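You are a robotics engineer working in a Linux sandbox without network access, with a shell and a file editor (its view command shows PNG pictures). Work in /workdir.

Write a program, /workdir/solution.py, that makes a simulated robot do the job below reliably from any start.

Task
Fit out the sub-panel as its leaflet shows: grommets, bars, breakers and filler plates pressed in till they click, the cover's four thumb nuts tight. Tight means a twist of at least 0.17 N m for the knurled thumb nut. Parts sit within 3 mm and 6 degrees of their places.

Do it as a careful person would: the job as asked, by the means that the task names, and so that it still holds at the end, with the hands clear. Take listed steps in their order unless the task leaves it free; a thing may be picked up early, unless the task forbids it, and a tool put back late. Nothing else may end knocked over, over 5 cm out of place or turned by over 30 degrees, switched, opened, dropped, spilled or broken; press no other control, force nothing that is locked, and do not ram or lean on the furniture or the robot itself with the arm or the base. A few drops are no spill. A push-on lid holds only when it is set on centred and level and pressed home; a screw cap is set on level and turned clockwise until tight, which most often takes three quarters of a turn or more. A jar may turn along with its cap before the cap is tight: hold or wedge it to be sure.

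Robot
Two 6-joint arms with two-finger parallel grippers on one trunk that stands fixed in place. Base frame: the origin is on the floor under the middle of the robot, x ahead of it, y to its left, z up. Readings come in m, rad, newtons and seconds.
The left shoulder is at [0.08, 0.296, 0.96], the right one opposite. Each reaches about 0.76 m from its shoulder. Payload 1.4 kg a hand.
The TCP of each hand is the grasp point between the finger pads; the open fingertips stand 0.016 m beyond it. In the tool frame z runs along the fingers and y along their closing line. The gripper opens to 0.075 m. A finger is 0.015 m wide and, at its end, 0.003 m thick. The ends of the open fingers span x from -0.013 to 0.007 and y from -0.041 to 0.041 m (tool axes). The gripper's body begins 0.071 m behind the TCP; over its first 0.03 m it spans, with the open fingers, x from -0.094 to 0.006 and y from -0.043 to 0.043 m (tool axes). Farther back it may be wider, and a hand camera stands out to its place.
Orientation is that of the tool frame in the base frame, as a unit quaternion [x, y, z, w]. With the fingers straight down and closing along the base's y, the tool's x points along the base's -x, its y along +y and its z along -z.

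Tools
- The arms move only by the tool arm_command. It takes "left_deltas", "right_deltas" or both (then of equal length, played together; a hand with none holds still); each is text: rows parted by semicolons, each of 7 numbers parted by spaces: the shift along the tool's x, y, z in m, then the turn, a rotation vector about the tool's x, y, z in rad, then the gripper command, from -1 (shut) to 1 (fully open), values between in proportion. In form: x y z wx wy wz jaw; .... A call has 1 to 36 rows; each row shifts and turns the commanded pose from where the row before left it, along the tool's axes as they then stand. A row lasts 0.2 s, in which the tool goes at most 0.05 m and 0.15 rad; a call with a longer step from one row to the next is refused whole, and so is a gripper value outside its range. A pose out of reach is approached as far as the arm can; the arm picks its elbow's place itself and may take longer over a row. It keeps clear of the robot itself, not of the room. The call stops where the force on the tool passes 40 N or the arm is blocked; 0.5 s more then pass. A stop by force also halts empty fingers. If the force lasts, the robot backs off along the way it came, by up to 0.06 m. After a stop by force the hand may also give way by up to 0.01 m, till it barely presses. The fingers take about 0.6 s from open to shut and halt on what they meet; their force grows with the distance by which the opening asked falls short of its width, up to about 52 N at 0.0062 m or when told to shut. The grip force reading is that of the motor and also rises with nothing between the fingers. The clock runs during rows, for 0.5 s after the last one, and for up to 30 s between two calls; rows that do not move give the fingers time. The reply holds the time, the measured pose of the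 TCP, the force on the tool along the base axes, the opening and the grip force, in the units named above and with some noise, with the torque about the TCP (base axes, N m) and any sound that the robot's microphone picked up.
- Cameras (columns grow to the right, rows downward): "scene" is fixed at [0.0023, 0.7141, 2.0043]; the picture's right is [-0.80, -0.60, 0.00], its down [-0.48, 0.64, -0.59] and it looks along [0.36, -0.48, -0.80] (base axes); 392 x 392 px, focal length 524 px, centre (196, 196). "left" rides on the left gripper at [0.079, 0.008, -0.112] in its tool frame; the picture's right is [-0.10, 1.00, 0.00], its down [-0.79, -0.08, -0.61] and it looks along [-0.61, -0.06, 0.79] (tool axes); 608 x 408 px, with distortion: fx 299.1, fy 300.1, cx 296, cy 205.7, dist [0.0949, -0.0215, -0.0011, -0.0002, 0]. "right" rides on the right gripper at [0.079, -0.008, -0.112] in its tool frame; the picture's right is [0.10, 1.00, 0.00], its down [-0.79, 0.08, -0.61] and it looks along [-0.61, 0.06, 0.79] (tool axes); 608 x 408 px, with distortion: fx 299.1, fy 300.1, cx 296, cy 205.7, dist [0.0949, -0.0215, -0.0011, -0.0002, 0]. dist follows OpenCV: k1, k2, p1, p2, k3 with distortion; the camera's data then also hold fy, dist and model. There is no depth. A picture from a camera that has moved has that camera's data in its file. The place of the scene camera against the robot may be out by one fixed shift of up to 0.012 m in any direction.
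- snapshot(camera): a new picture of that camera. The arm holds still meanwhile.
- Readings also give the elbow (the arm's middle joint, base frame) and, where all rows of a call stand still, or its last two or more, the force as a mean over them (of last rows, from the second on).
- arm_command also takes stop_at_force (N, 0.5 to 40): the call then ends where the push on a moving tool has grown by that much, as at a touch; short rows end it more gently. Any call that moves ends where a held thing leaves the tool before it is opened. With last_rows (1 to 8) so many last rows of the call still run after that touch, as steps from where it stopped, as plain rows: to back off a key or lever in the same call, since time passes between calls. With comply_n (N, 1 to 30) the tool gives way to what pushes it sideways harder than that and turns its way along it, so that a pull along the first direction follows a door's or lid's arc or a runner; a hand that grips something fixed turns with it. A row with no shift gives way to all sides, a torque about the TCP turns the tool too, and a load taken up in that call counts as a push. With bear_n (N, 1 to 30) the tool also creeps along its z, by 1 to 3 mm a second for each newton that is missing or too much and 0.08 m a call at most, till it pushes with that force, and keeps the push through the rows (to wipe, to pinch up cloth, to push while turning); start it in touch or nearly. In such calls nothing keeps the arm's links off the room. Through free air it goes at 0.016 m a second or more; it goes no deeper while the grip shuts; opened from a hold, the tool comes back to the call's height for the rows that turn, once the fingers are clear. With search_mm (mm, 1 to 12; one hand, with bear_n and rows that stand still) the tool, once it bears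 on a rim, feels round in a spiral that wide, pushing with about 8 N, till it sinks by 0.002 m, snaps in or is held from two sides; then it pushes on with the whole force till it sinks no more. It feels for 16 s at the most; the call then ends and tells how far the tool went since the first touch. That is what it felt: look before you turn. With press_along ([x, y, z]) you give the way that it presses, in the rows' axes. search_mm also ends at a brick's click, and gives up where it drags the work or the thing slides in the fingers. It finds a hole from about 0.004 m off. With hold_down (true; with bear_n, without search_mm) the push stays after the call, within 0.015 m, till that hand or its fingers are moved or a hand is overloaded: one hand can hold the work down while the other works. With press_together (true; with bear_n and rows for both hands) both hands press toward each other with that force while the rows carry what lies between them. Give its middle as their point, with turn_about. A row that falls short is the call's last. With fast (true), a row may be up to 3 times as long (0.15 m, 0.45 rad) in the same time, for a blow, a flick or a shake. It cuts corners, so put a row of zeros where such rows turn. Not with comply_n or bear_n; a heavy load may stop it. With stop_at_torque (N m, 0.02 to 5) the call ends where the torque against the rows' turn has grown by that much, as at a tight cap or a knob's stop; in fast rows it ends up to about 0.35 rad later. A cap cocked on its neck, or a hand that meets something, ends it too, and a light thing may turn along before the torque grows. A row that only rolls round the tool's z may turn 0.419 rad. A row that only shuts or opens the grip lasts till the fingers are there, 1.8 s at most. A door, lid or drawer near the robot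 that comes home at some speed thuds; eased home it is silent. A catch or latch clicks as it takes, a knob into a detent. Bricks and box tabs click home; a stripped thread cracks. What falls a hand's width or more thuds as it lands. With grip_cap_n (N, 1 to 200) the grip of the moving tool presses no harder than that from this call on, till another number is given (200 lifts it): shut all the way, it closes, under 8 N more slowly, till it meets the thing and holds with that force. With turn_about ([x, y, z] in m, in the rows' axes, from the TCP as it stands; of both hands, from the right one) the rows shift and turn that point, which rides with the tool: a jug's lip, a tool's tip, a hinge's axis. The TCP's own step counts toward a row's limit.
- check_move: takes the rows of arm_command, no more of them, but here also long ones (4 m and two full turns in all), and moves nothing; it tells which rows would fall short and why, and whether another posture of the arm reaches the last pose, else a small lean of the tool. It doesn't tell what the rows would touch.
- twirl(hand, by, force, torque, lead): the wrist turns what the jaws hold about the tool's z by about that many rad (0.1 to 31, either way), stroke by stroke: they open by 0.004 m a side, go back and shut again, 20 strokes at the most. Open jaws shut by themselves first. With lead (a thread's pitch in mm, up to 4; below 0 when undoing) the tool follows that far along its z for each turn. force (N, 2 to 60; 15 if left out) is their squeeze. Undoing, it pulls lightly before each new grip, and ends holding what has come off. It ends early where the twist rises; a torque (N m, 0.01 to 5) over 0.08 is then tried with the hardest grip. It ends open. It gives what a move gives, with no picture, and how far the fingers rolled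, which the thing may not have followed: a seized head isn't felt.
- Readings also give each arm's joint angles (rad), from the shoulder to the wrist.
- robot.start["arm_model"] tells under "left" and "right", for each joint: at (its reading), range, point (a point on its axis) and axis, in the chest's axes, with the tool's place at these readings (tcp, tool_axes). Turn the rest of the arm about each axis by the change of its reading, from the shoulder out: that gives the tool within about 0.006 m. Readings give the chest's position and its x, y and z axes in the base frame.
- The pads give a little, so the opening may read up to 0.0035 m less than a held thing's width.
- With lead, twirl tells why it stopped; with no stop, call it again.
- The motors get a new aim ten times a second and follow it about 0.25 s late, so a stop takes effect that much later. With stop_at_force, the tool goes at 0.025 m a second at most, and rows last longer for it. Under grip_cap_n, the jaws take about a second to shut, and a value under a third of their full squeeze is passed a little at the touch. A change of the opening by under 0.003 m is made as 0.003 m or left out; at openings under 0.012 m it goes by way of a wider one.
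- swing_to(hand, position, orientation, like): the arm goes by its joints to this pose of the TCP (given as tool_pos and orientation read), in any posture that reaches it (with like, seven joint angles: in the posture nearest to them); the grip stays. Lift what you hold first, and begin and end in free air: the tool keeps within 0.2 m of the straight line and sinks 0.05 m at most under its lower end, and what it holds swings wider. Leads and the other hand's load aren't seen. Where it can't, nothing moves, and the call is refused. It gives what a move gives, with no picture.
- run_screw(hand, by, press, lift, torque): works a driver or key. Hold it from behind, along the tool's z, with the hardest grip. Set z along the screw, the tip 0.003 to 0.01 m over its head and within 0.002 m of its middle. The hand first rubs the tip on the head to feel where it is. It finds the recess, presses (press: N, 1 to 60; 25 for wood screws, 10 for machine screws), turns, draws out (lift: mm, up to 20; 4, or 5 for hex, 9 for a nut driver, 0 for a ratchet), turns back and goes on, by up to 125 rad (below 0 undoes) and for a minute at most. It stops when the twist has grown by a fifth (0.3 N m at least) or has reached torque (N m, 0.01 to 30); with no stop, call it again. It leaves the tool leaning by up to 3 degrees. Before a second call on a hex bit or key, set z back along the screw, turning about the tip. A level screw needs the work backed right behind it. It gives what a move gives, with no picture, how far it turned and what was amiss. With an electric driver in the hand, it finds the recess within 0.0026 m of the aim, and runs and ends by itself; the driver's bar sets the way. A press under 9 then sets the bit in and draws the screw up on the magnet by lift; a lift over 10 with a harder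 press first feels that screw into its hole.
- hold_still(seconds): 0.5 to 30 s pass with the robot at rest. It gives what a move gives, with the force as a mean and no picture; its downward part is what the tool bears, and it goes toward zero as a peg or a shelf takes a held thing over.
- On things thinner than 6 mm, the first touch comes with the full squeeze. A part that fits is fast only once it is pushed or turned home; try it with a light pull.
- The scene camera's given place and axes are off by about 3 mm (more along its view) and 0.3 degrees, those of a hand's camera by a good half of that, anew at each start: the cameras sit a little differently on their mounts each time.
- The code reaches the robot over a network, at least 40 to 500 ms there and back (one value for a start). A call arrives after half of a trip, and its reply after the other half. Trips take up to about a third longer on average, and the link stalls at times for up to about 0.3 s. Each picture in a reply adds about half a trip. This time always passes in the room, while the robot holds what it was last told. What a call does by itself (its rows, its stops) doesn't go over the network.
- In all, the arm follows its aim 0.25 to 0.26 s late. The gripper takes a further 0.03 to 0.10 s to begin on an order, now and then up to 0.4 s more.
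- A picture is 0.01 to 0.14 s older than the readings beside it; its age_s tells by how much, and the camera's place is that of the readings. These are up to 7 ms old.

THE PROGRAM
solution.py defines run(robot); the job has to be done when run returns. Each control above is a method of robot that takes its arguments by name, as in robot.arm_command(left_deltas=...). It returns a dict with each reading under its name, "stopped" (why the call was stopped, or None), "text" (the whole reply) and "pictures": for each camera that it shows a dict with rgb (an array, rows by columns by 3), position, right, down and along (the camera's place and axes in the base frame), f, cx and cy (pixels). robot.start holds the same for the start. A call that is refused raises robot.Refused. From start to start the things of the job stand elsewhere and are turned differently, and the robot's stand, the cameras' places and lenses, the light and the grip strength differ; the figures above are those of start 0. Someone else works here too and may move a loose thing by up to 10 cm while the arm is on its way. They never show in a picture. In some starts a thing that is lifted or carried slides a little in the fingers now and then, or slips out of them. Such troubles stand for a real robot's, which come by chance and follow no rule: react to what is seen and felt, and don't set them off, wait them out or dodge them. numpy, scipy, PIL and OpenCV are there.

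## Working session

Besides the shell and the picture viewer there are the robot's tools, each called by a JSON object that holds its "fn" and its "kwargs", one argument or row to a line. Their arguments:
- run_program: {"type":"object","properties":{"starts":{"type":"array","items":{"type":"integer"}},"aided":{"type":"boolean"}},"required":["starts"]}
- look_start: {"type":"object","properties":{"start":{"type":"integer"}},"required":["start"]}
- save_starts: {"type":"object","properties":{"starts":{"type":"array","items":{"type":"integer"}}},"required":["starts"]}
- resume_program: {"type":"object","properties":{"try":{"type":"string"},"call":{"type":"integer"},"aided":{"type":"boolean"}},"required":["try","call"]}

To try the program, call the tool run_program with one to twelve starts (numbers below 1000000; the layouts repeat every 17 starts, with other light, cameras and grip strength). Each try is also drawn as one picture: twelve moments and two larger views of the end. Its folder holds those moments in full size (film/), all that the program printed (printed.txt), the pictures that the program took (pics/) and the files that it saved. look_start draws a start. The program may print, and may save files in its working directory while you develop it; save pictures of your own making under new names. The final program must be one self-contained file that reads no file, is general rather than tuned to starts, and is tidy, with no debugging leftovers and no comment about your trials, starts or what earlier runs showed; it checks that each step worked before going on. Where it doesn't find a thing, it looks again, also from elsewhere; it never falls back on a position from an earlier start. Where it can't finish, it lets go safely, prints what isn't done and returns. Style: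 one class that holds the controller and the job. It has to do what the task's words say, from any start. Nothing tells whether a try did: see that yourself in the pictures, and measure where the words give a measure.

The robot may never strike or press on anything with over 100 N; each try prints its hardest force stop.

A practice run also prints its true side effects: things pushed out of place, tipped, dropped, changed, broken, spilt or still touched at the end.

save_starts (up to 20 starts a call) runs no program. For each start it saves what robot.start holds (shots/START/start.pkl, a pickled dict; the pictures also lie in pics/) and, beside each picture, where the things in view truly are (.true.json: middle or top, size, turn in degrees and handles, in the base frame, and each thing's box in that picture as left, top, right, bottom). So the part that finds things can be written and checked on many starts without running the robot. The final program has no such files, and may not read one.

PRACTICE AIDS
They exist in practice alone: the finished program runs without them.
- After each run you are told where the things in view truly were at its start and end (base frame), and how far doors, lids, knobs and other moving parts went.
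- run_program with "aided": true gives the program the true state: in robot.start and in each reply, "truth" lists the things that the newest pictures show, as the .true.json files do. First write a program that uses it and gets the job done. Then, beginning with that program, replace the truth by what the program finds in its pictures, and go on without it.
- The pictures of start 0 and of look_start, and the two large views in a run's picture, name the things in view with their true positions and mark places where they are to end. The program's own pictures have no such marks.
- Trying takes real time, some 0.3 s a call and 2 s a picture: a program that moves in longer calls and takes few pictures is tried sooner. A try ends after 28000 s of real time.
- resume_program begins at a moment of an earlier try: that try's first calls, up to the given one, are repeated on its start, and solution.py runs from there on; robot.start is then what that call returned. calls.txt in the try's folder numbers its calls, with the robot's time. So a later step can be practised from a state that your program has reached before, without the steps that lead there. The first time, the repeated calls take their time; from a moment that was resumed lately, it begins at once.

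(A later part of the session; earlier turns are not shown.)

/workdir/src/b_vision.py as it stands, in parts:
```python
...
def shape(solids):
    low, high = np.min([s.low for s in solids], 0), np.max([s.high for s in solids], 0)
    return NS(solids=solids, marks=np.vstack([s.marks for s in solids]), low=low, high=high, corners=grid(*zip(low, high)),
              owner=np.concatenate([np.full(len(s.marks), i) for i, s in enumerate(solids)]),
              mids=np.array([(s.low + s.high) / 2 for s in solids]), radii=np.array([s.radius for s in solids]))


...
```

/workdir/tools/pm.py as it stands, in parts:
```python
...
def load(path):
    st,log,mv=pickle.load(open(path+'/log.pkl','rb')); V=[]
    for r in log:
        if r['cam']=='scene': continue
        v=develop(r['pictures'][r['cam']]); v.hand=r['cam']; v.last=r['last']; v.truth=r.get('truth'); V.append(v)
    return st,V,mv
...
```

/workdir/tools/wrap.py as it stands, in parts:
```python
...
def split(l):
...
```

```bash
cd /workdir; ls; cmp solution.py solution_final_049.py && echo same; ls runs | tail -12; ls runs/049_start212; wc -l runs/049_start212/calls.txt; cat runs/049_start212/printed.txt
```

```text
data
pics
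runs
shots
solution.py
solution_final_045.py
solution_final_049.py
src
src_bak_038
src_bak_041
src_bak_042
src_bak_043
src_bak_044
src_bak_0440
src_bak_045
src_bak_047
src_bak_048
src_bak_049
src_bak_0720
src_bak_0930
start0
tools
v
same
048_start109
048_start110
048_start111
049_start208
049_start209
049_start210
049_start211
049_start212
049_start213
049_start214
049_start215
x035_s24
calls.txt
film
film.png
pics
printed.txt
solution.py
1689 runs/049_start212/calls.txt
Not done: filler plate (slot 10)
```

```bash
cd /workdir; wc -l src/*
```

```text
   177 src/a_geom.py
   384 src/b_vision.py
    95 src/c_models.py
   187 src/d_parts.py
   168 src/e_job.py
   299 src/f_motion.py
   308 src/g_find.py
   153 src/h_plan.py
   340 src/i_act.py
   175 src/i_free.py
   225 src/j_seat.py
   105 src/k_run.py
  2616 total
```

```bash
cd /workdir; head -5 runs/049_start212/calls.txt | cut -c1-300; grep -n -i -E "left the tool|thud|fall|stop" runs/049_start212/calls.txt | cut -c1-200 | head -20; ls runs/049_start212/pics | wc -l; ls runs/049_start212/film; ls runs/049_start212/pics | head -20
```

```text
1 2.5 s arm_command
2 6.9 s arm_command
3 10.0 s arm_command
4 10.0 s snapshot
5 12.8 s arm_command
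516
00_0s.png
01_63s.png
02_203s.png
03_323s.png
04_634s.png
05_999s.png
06_1375s.png
07_1699s.png
08_2334s.png
09_2873s.png
10_3785s.png
11_4074s.png
000_left.json
000_left.png
000_right.json
000_right.png
000_scene.json
000_scene.png
005_left.json
005_left.png
008_left.json
008_left.png
010_left.json
010_left.png
012_left.json
012_left.png
015_left.json
015_left.png
019_right.json
019_right.png
021_right.json
021_right.png
```

View /workdir/runs/049_start212/film.png

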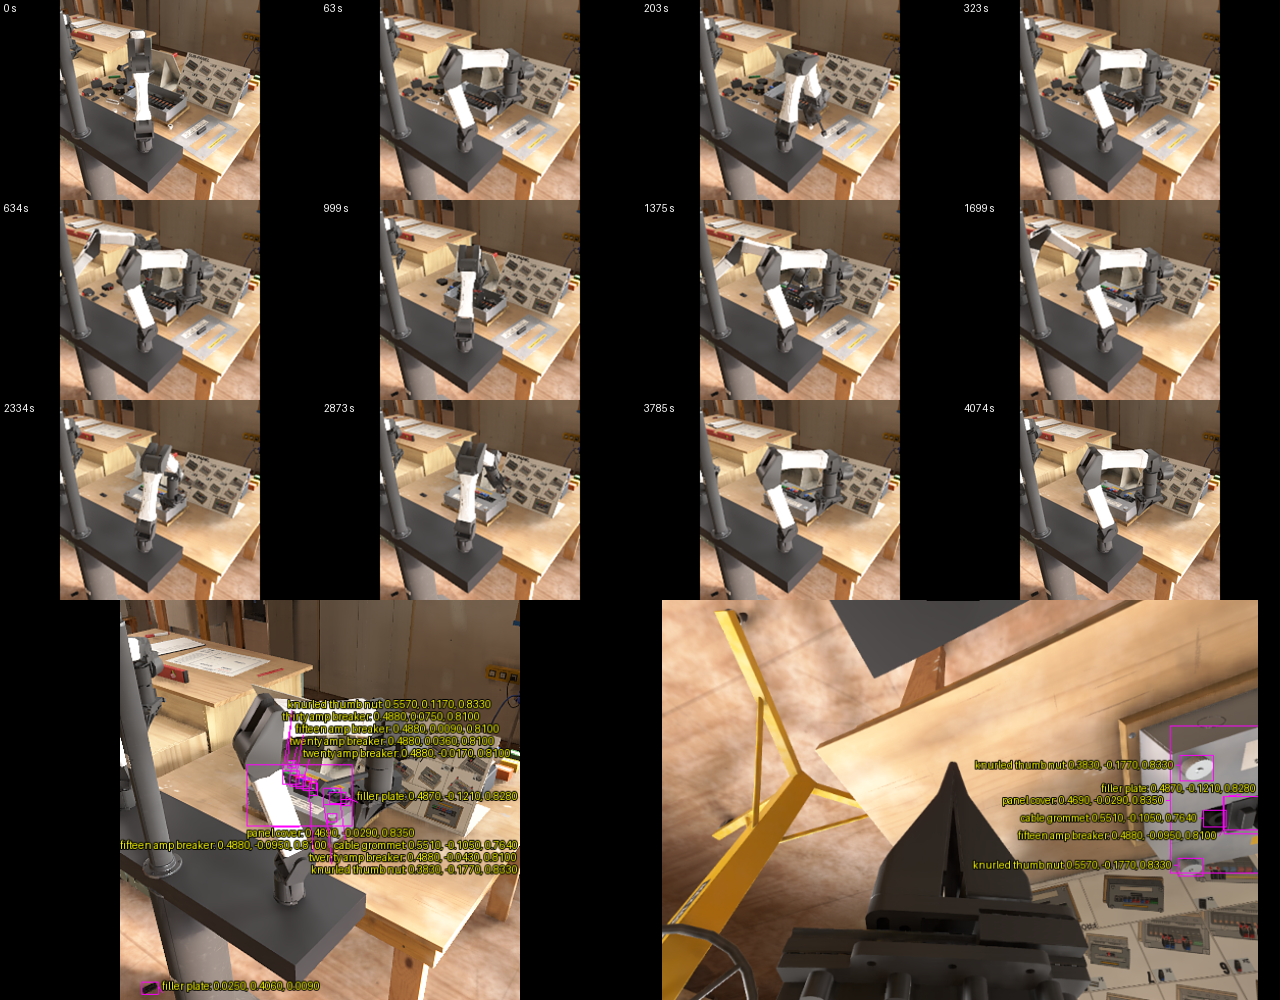

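```bash
cd /workdir; awk '$2>2850 && $2<3500' runs/049_start212/calls.txt | awk '{printf "%s:%s:%s ", $1,$2,substr($4,1,4)}'; echo; ls runs/049_start212/pics/*.png | sed 's/.*\///' | sort -n | tail -90 | tr '\n' ' '; cat tools/mont.py
```

```text
1343:2859.8:arm_ 1344:2863.0:arm_ 1345:2863.1:snap 1346:2868.4:arm_ 1347:2868.4:snap 1348:2873.2:arm_ 1349:2873.2:snap 1350:2878.3:arm_ 1351:2882.1:arm_ 1352:2882.1:snap 1353:2886.3:arm_ 1354:2890.4:arm_ 1355:2890.5:snap 1356:2895.7:arm_ 1357:2895.8:snap 1358:2900.4:arm_ 1359:2900.4:snap 1360:2904.6:arm_ 1361:2904.7:snap 1362:2938.4:arm_ 1363:2941.4:arm_ 1364:2941.6:snap 1365:2946.3:arm_ 1366:2946.3:snap 1367:2951.6:arm_ 1368:2951.6:snap 1369:2956.1:arm_ 1370:2959.9:arm_ 1371:2959.9:snap 1372:2964.1:arm_ 1373:2968.0:arm_ 1374:2968.1:snap 1375:2972.2:arm_ 1376:2976.8:arm_ 1377:2976.8:snap 1378:2982.9:arm_ 1379:2983.0:snap 1380:2987.6:arm_ 1381:2993.2:arm_ 1382:2993.3:snap 1383:2998.1:arm_ 1384:2998.2:snap 1385:3003.8:arm_ 1386:3003.9:snap 1387:3009.9:arm_ 1388:3013.5:arm_ 1389:3013.6:snap 1390:3017.8:arm_ 1391:3021.5:arm_ 1392:3021.6:snap 1393:3054.7:arm_ 1394:3054.8:snap 1395:3057.5:arm_ 1396:3058.8:arm_ 1397:3060.2:arm_ 1398:3061.6:arm_ 1399:3062.6:arm_ 1400:3064.2:arm_ 1401:3064.3:snap 1402:3070.2:arm_ 1403:3070.3:snap 1404:3072.4:arm_ 1405:3074.2:arm_ 1406:3075.6:arm_ 1407:3077.4:arm_ 1408:3078.7:arm_ 1409:3080.5:arm_ 1410:3082.1:arm_ 1411:3083.9:arm_ 1412:3084.6:arm_ 1413:3084.7:snap 1414:3086.5:arm_ 1415:3088.3:arm_ 1416:3089.3:arm_ 1417:3090.8:arm_ 1418:3092.8:arm_ 1419:3094.1:arm_ 1420:3095.8:arm_ 1421:3097.3:arm_ 1422:3098.9:arm_ 1423:3100.4:arm_ 1424:3101.2:arm_ 1425:3102.0:arm_ 1426:3104.1:arm_ 1427:3105.5:arm_ 1428:3107.3:arm_ 1429:3108.0:arm_ 1430:3109.8:arm_ 1431:3110.6:arm_ 1432:3111.3:arm_ 1433:3112.9:arm_ 1434:3113.7:arm_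 1435:3115.1:arm_ 1436:3116.8:arm_ 1437:3118.0:arm_ 1438:3119.7:arm_ 1439:3121.5:arm_ 1440:3122.9:arm_ 1441:3124.4:arm_ 1442:3126.0:arm_ 1443:3127.8:arm_ 1444:3129.3:arm_ 1445:3130.5:arm_ 1446:3138.1:arm_ 1447:3142.8:arm_ 1448:3147.4:arm_ 1449:3149.5:arm_ 1450:3151.7:arm_ 1451:3157.0:arm_ 1452:3157.0:snap 1453:3164.4:arm_ 1454:3164.4:snap 1455:3168.7:arm_ 1456:3168.8:snap 1457:3187.9:arm_ 1458:3188.0:snap 1459:3195.0:arm_ 1460:3195.1:snap 1461:3198.3:arm_ 1462:3201.6:arm_ 1463:3201.7:snap 1464:3205.4:arm_ 1465:3209.6:arm_ 1466:3209.7:snap 1467:3214.6:arm_ 1468:3214.6:snap 1469:3221.8:arm_ 1470:3226.9:arm_ 1471:3227.0:snap 1472:3232.4:arm_ 1473:3236.8:arm_ 1474:3236.9:snap 1475:3241.9:arm_ 1476:3242.0:snap 1477:3256.9:arm_ 1478:3257.0:snap 1479:3264.4:arm_ 1480:3264.5:snap 1481:3267.9:arm_ 1482:3268.0:snap 1483:3293.5:arm_ 1484:3293.5:snap 1485:3297.4:arm_ 1486:3297.5:snap 1487:3303.4:arm_ 1488:3303.5:snap 1489:3316.8:arm_ 1490:3316.9:snap 1491:3324.1:arm_ 1492:3324.2:snap 1493:3327.4:arm_ 1494:3327.4:snap 1495:3344.8:arm_ 1496:3344.8:snap 1497:3349.6:arm_ 1498:3356.4:arm_ 1499:3356.4:snap 1500:3362.3:arm_ 1501:3362.4:snap 1502:3367.5:arm_ 1503:3367.5:snap 1504:3371.5:arm_ 1505:3375.7:arm_ 1506:3375.8:snap 1507:3380.1:arm_ 1508:3383.5:arm_ 1509:3383.5:snap 1510:3388.5:arm_ 1511:3388.6:snap 1512:3394.4:arm_ 1513:3394.5:snap 1514:3401.3:arm_ 1515:3407.5:arm_ 1516:3407.6:snap 1517:3413.4:arm_ 1518:3413.4:snap 1519:3417.0:arm_ 1520:3423.4:arm_ 1521:3423.4:snap 1522:3430.0:arm_ 1523:3434.5:arm_ 1524:3434.6:snap 1525:3466.0:arm_ 1526:3466.1:snap 1527:3469.2:arm_ 1528:3469.2:snap 1529:3472.9:arm_ 1530:3473.0:snap 1531:3488.9:arm_ 1532:3492.6:arm_ 1533:3492.7:snap 1534:3497.3:arm_ 
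1548_left.png 1550_left.png 1552_left.png 1554_left.png 1556_left.png 1558_left.png 1560_left.png 1562_left.png 1564_left.png 1566_left.png 1569_right.png 1571_right.png 1573_right.png 1576_left.png 1579_right.png 1581_right.png 1584_right.png 1587_left.png 1589_left.png 1592_right.png 1595_left.png 1597_left.png 1599_left.png 1601_left.png 1604_right.png 1607_left.png 1610_right.png 1613_left.png 1615_left.png 1618_right.png 1620_right.png 1623_left.png 1625_left.png 1627_left.png 1630_right.png 1633_left.png 1636_left.png 1638_left.png 1640_left.png 1642_left.png 1644_left.png 1646_left.png 1648_left.png 1650_left.png 1653_right.png 1656_left.png 1659_right.png 1662_left.png 1665_right.png 1667_right.png 1669_right.png 1672_left.png 1674_left.png 1676_left.png 1678_left.png 1680_left.png 1682_left.png 1685_left.png 1688_right.png 1690_right.png 1692_right.png 1694_right.png 1697_left.png 1700_right.png 1702_right.png 1705_left.png 1708_right.png 1711_left.png 1713_left.png 1715_left.png 1717_left.png 1719_left.png 1721_left.png 1723_left.png 1725_left.png 1728_right.png 1731_left.png 1733_left.png 1736_right.png 1738_right.png 1740_right.png 1744_left.png 1746_left.png 1748_left.png 1751_right.png 1753_right.png 1755_right.png 1758_left.png 1760_left.png 1762_left.png import sys, cv2, numpy as np
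out=sys.argv[1]; cols=int(sys.argv[2]); sc=float(sys.argv[3]); rot=int(sys.argv[4]); fs=sys.argv[5:]
ims=[]
for f in fs:
    im=cv2.imread(f)
    if rot: im=cv2.rotate(im,cv2.ROTATE_180)
    im=cv2.resize(im,None,fx=sc,fy=sc,interpolation=cv2.INTER_CUBIC if sc>1 else cv2.INTER_AREA)
    cv2.putText(im,'/'.join(f.split('/')[-3::2])[:-4],(3,14),0,0.45,(0,255,255),1)
    ims.append(im)
H=max(i.shape[0] for i in ims);W=max(i.shape[1] for i in ims)
ims=[cv2.copyMakeBorder(i,0,H-i.shape[0],0,W-i.shape[1],0) for i in ims]
while len(ims)%cols: ims.append(np.zeros_like(ims[0]))
cv2.imwrite(out,np.vstack([np.hstack(ims[i:i+cols]) for i in range(0,len(ims),cols)]))
```

```bash
cd /workdir; python3 - <<'EOF'
import glob,json,re
fs=sorted(glob.glob('runs/049_start212/pics/*.json'),key=lambda f:int(re.findall(r'/(\d+)_',f)[-1]))
print(json.load(open(fs[-1])))
for f in fs:
    n=int(re.findall(r'/(\d+)_',f)[-1])
    if 1180<n<1480:
        j=json.load(open(f)); print(f.split('/')[-1], [round(x,3) for x in j['position']], [round(x,2) for x in j['along']], j.get('time'))
EOF
sed -n 1200,1345p runs/049_start212/calls.txt | awk '{printf "%s:%s:%s ", $1,$2,substr($4,1,4)}'
```

```text
{'position': [0.224, 0.1928, 0.9168], 'right': [-0.9967, 0.0203, 0.0784], 'down': [0.081, 0.2755, 0.9579], 'along': [-0.0022, 0.9611, -0.2762], 'f': 299.1, 'cx': 296.0, 'cy': 205.7, 'fy': 300.1, 'dist': [0.0949, -0.0215, -0.0011, -0.0002, 0], 'model': 'radial', 'age_s': 0.129}
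1226_left.json [0.326, 0.003, 0.986] [-0.15, 0.03, -0.99] None
1229_right.json [0.365, -0.176, 0.938] [-0.34, 0.82, -0.46] None
1231_right.json [0.135, 0.05, 0.918] [0.96, -0.12, -0.26] None
1240_right.json [0.198, 0.014, 0.769] [1.0, 0.05, 0.05] None
1243_right.json [0.426, 0.064, 0.894] [0.92, 0.39, 0.02] None
1254_right.json [0.428, 0.065, 0.876] [0.92, 0.4, 0.03] None
1280_left.json [0.456, 0.048, 0.961] [0.75, 0.48, -0.46] None
1412_right.json [0.225, -0.311, 1.025] [0.49, 0.54, -0.68] None
1414_right.json [0.28, -0.628, 0.946] [0.67, 0.7, -0.23] None
1417_right.json [0.401, -0.294, 0.99] [0.6, 0.65, -0.47] None
1420_left.json [0.374, 0.201, 1.087] [0.76, 0.05, -0.65] None
1423_right.json [0.477, -0.367, 0.972] [0.66, 0.47, -0.58] None
1425_right.json [0.092, -0.144, 0.98] [0.81, 0.46, -0.36] None
1427_right.json [0.266, -0.509, 1.008] [0.41, 0.4, -0.82] None
1429_right.json [0.04, -0.604, 0.972] [0.88, 0.35, -0.32] None
1432_left.json [0.2, 0.26, 1.022] [0.76, 0.05, -0.65] None
1434_left.json [0.128, 0.062, 0.972] [0.82, 0.12, -0.57] None
1436_left.json [0.279, 0.535, 1.005] [0.09, -0.59, -0.8] None
1439_right.json [0.082, -0.559, 0.919] [0.86, 0.38, -0.33] None
1442_left.json [0.421, 0.487, 0.939] [0.87, -0.23, -0.44] None
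1445_right.json [0.366, -0.069, 0.927] [0.49, -0.87, -0.08] None
1447_right.json [0.492, -0.332, 1.057] [0.51, 0.54, -0.67] None
1450_left.json [0.405, 0.119, 1.105] [0.37, -0.57, -0.74] None
1452_left.json [0.108, -0.054, 0.977] [0.82, -0.14, -0.56] None
1454_left.json [0.448, 0.283, 1.002] [-0.03, -0.59, -0.81] None
1457_right.json [0.311, -0.15, 1.074] [0.62, -0.19, -0.76] None
1460_left.json [0.354, 0.203, 0.969] [0.79, 0.26, -0.56] None
1463_left.json [0.351, 0.149, 0.877] [0.1, 0.98, -0.19] None
1470_left.json [0.349, 0.189, 0.823] [0.1, 0.98, -0.18] None
1472_left.json [0.347, -0.113, 0.931] [0.98, -0.08, -0.17] None
1200:2479.7:arm_ 1201:2481.6:arm_ 1202:2483.3:arm_ 1203:2484.9:arm_ 1204:2486.7:arm_ 1205:2487.8:arm_ 1206:2489.8:arm_ 1207:2491.1:arm_ 1208:2492.7:arm_ 1209:2494.3:arm_ 1210:2495.4:arm_ 1211:2496.4:arm_ 1212:2499.0:arm_ 1213:2505.0:arm_ 1214:2509.8:arm_ 1215:2509.8:snap 1216:2512.2:arm_ 1217:2514.0:arm_ 1218:2514.9:arm_ 1219:2515.7:arm_ 1220:2517.2:arm_ 1221:2518.0:arm_ 1222:2519.6:arm_ 1223:2521.4:arm_ 1224:2526.8:arm_ 1225:2528.0:arm_ 1226:2533.3:arm_ 1227:2534.1:arm_ 1228:2535.8:arm_ 1229:2541.2:arm_ 1230:2542.5:arm_ 1231:2547.9:arm_ 1232:2549.5:arm_ 1233:2550.2:arm_ 1234:2551.0:arm_ 1235:2551.8:arm_ 1236:2553.3:arm_ 1237:2555.2:arm_ 1238:2560.5:arm_ 1239:2561.9:arm_ 1240:2567.3:arm_ 1241:2568.9:arm_ 1242:2569.6:arm_ 1243:2570.5:arm_ 1244:2571.3:arm_ 1245:2572.0:arm_ 1246:2573.7:arm_ 1247:2580.3:arm_ 1248:2581.2:arm_ 1249:2586.4:arm_ 1250:2587.2:arm_ 1251:2587.9:arm_ 1252:2588.7:arm_ 1253:2590.4:arm_ 1254:2591.1:arm_ 1255:2592.8:arm_ 1256:2598.0:arm_ 1257:2599.3:arm_ 1258:2604.7:arm_ 1259:2605.5:arm_ 1260:2607.1:arm_ 1261:2612.5:arm_ 1262:2613.5:arm_ 1263:2618.8:arm_ 1264:2620.7:arm_ 1265:2626.1:arm_ 1266:2627.4:arm_ 1267:2632.8:arm_ 1268:2634.5:arm_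 1269:2639.9:arm_ 1270:2641.2:arm_ 1271:2646.6:arm_ 1272:2648.5:arm_ 1273:2653.8:arm_ 1274:2655.2:arm_ 1275:2660.6:arm_ 1276:2661.9:arm_ 1277:2663.6:arm_ 1278:2668.8:arm_ 1279:2669.7:arm_ 1280:2675.1:arm_ 1281:2676.6:arm_ 1282:2678.2:arm_ 1283:2680.1:arm_ 1284:2685.8:arm_ 1285:2687.2:arm_ 1286:2692.6:arm_ 1287:2694.3:arm_ 1288:2699.7:arm_ 1289:2701.5:arm_ 1290:2706.8:arm_ 1291:2708.7:arm_ 1292:2714.1:arm_ 1293:2715.9:arm_ 1294:2721.1:arm_ 1295:2722.9:arm_ 1296:2728.3:arm_ 1297:2729.7:arm_ 1298:2735.1:arm_ 1299:2735.8:arm_ 1300:2737.5:arm_ 1301:2742.9:arm_ 1302:2743.8:arm_ 1303:2749.0:arm_ 1304:2750.6:arm_ 1305:2752.2:arm_ 1306:2755.0:arm_ 1307:2757.2:arm_ 1308:2760.0:arm_ 1309:2761.3:arm_ 1310:2766.7:arm_ 1311:2767.5:arm_ 1312:2768.2:arm_ 1313:2769.2:arm_ 1314:2772.5:arm_ 1315:2774.6:arm_ 1316:2777.4:arm_ 1317:2778.8:arm_ 1318:2784.2:arm_ 1319:2784.9:arm_ 1320:2785.9:arm_ 1321:2789.1:arm_ 1322:2791.4:arm_ 1323:2794.6:arm_ 1324:2796.4:arm_ 1325:2801.8:arm_ 1326:2802.5:arm_ 1327:2804.1:arm_ 1328:2804.9:arm_ 1329:2805.8:arm_ 1330:2809.4:arm_ 1331:2811.6:arm_ 1332:2812.7:arm_ 1333:2816.7:arm_ 1334:2817.5:arm_ 1335:2818.5:arm_ 1336:2819.2:arm_ 1337:2820.0:arm_ 1338:2820.7:arm_ 1339:2821.5:arm_ 1340:2822.3:arm_ 1341:2823.2:arm_ 1342:2825.3:arm_ 1343:2859.8:arm_ 1344:2863.0:arm_ 1345:2863.1:snap 
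```

```bash
cd /workdir; python3 - <<'EOF'
import glob,json,re
fs=sorted(glob.glob('runs/049_start212/pics/*.json'),key=lambda f:int(re.findall(r'/(\d+)_',f)[-1]))
for f in fs:
    n=int(re.findall(r'/(\d+)_',f)[-1])
    if 1460<n<1570:
        j=json.load(open(f)); print(f.split('/')[-1], [round(x,3) for x in j['position']], [round(x,2) for x in j['along']])
EOF
P=runs/049_start212/pics; python3 tools/mont.py v/m.png 3 0.7 1 $(ls $P/*.png | sed 's/.*\///' | sort -n | awk -F_ '$1>=1460 && $1<=1545' | head -15 | sed "s|^|$P/|")
```

```text
1463_left.json [0.351, 0.149, 0.877] [0.1, 0.98, -0.19]
1470_left.json [0.349, 0.189, 0.823] [0.1, 0.98, -0.18]
1472_left.json [0.347, -0.113, 0.931] [0.98, -0.08, -0.17]
1482_left.json [0.346, -0.121, 0.911] [0.98, -0.07, -0.19]
1521_left.json [0.217, 0.354, 1.036] [0.68, -0.07, -0.73]
1523_left.json [0.243, 0.22, 1.021] [0.41, 0.66, -0.63]
1525_left.json [0.164, 0.22, 1.002] [0.55, 0.27, -0.79]
1527_left.json [0.088, -0.126, 0.937] [0.62, -0.78, -0.08]
1529_left.json [0.176, 0.509, 1.005] [0.61, 0.04, -0.79]
1532_right.json [0.145, -0.278, 1.083] [0.6, 0.06, -0.79]
1535_left.json [0.374, 0.624, 0.92] [0.71, -0.64, -0.3]
1537_left.json [0.347, 0.226, 1.06] [0.03, -0.68, -0.73]
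1541_right.json [0.53, -0.395, 0.986] [0.21, 0.71, -0.67]
1544_left.json [0.179, 0.056, 1.018] [0.86, 0.35, -0.37]
1546_left.json [0.15, 0.334, 1.083] [0.53, -0.3, -0.79]
1548_left.json [0.143, 0.429, 0.935] [0.5, -0.65, -0.57]
1550_left.json [0.167, 0.219, 0.93] [0.33, 0.77, -0.55]
1552_left.json [0.278, 0.235, 0.991] [-0.09, 0.68, -0.72]
1554_left.json [0.199, 0.291, 1.004] [0.62, 0.01, -0.79]
1556_left.json [0.196, 0.244, 1.003] [0.24, 0.58, -0.78]
1558_left.json [0.195, 0.449, 1.005] [0.32, -0.51, -0.8]
1560_left.json [0.24, 0.163, 0.992] [0.14, 0.67, -0.73]
1562_left.json [0.344, 0.259, 0.988] [-0.71, -0.19, -0.68]
1564_left.json [0.258, 0.332, 1.01] [-0.34, -0.51, -0.79]
1566_left.json [0.295, 0.58, 1.055] [0.55, -0.69, -0.47]
1569_right.json [0.444, -0.025, 1.056] [-0.15, 0.63, -0.76]
```

View /workdir/v/m.png

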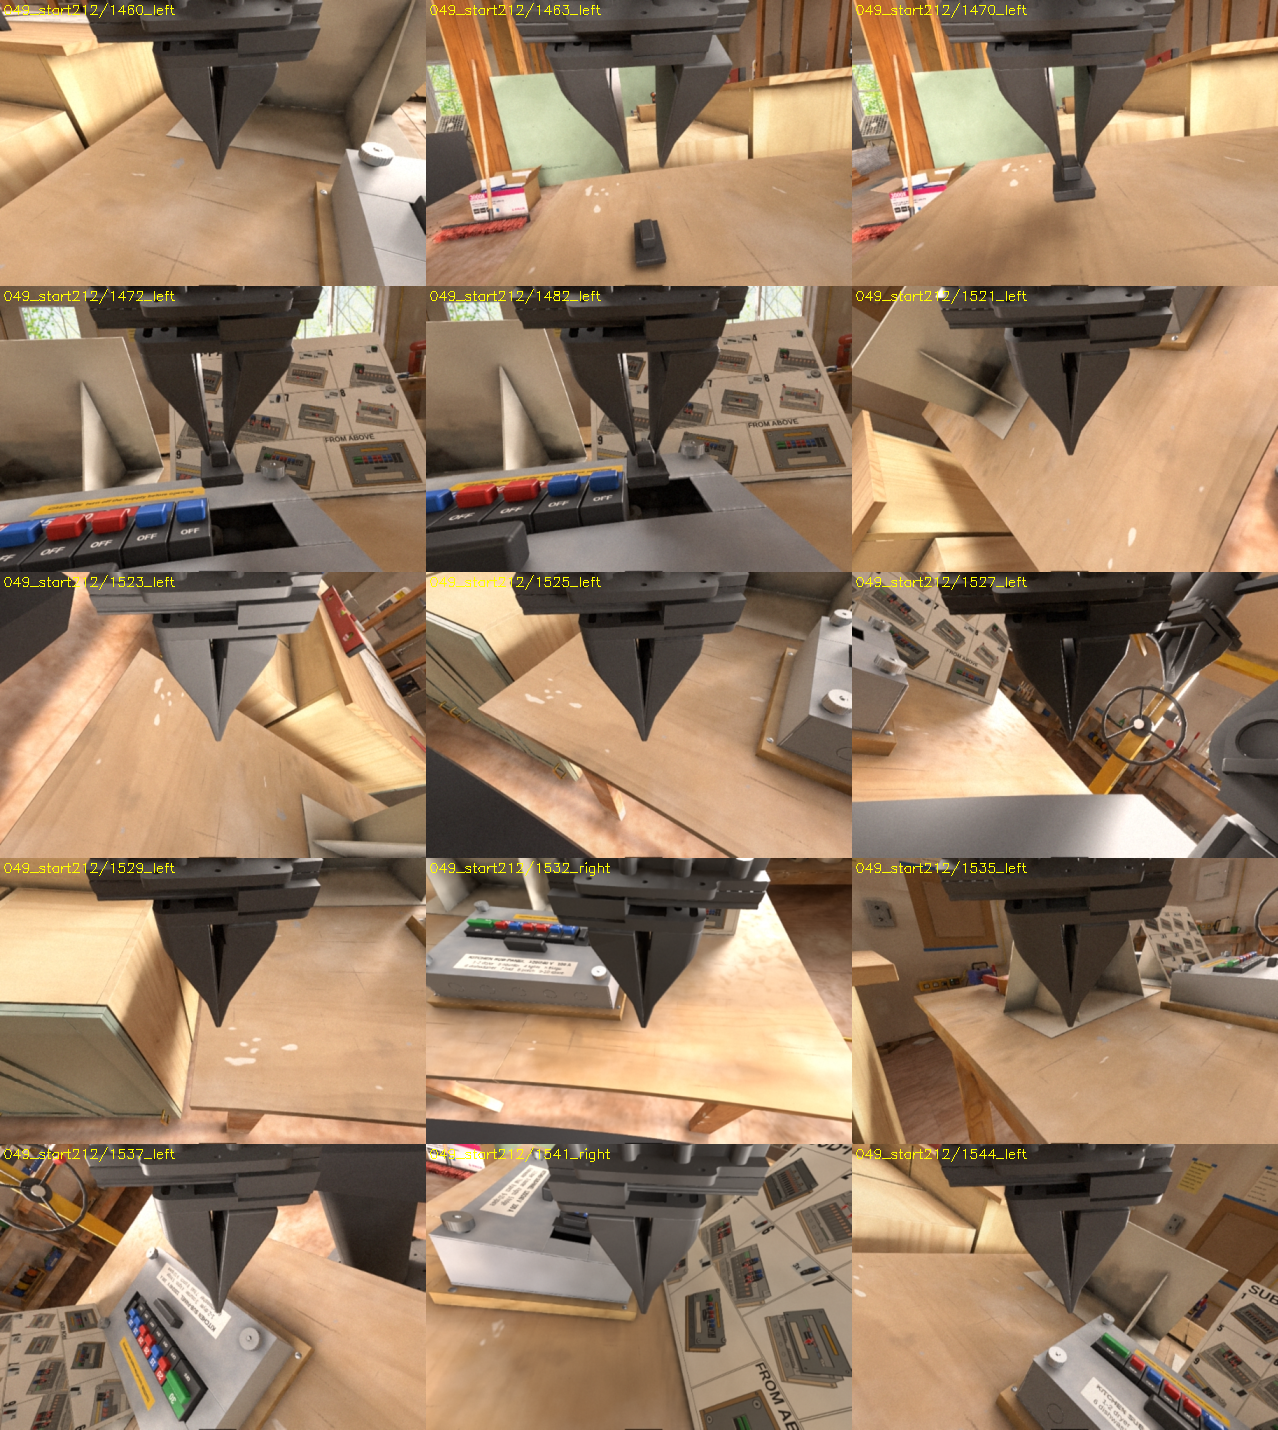

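```bash
cd /workdir; python3 - <<'EOF'
import cv2,glob,numpy as np
fs=sorted(glob.glob('runs/049_start212/film/*.png'))
ims=[cv2.imread(f) for f in fs]
print(ims[0].shape)
out=[]
for f,im in list(zip(fs,ims))[:9]:
    h,w=im.shape[:2]
    c=im[int(.25*h):int(.75*h),0:int(.6*w)]
    c=cv2.resize(c,(480,400),interpolation=cv2.INTER_CUBIC)
    cv2.putText(c,f.split('/')[-1],(3,14),0,.5,(0,255,255),1)
    out.append(c)
cv2.imwrite('v/m.png',np.vstack([np.hstack(out[i:i+3]) for i in range(0,9,3)]))
EOF
ls shots | tr '\n' ' '; ls shots/8 shots/8/pics 2>/dev/null
```

```text
(400, 640, 3)
0 1 10 11 12 13 14 15 16 2 3 4 5 6 7 8 9 shots/8:
pics
start.pkl

shots/8/pics:
000_left.json
000_left.png
000_left.true.json
000_right.json
000_right.png
000_right.true.json
000_scene.json
000_scene.png
000_scene.true.json
```

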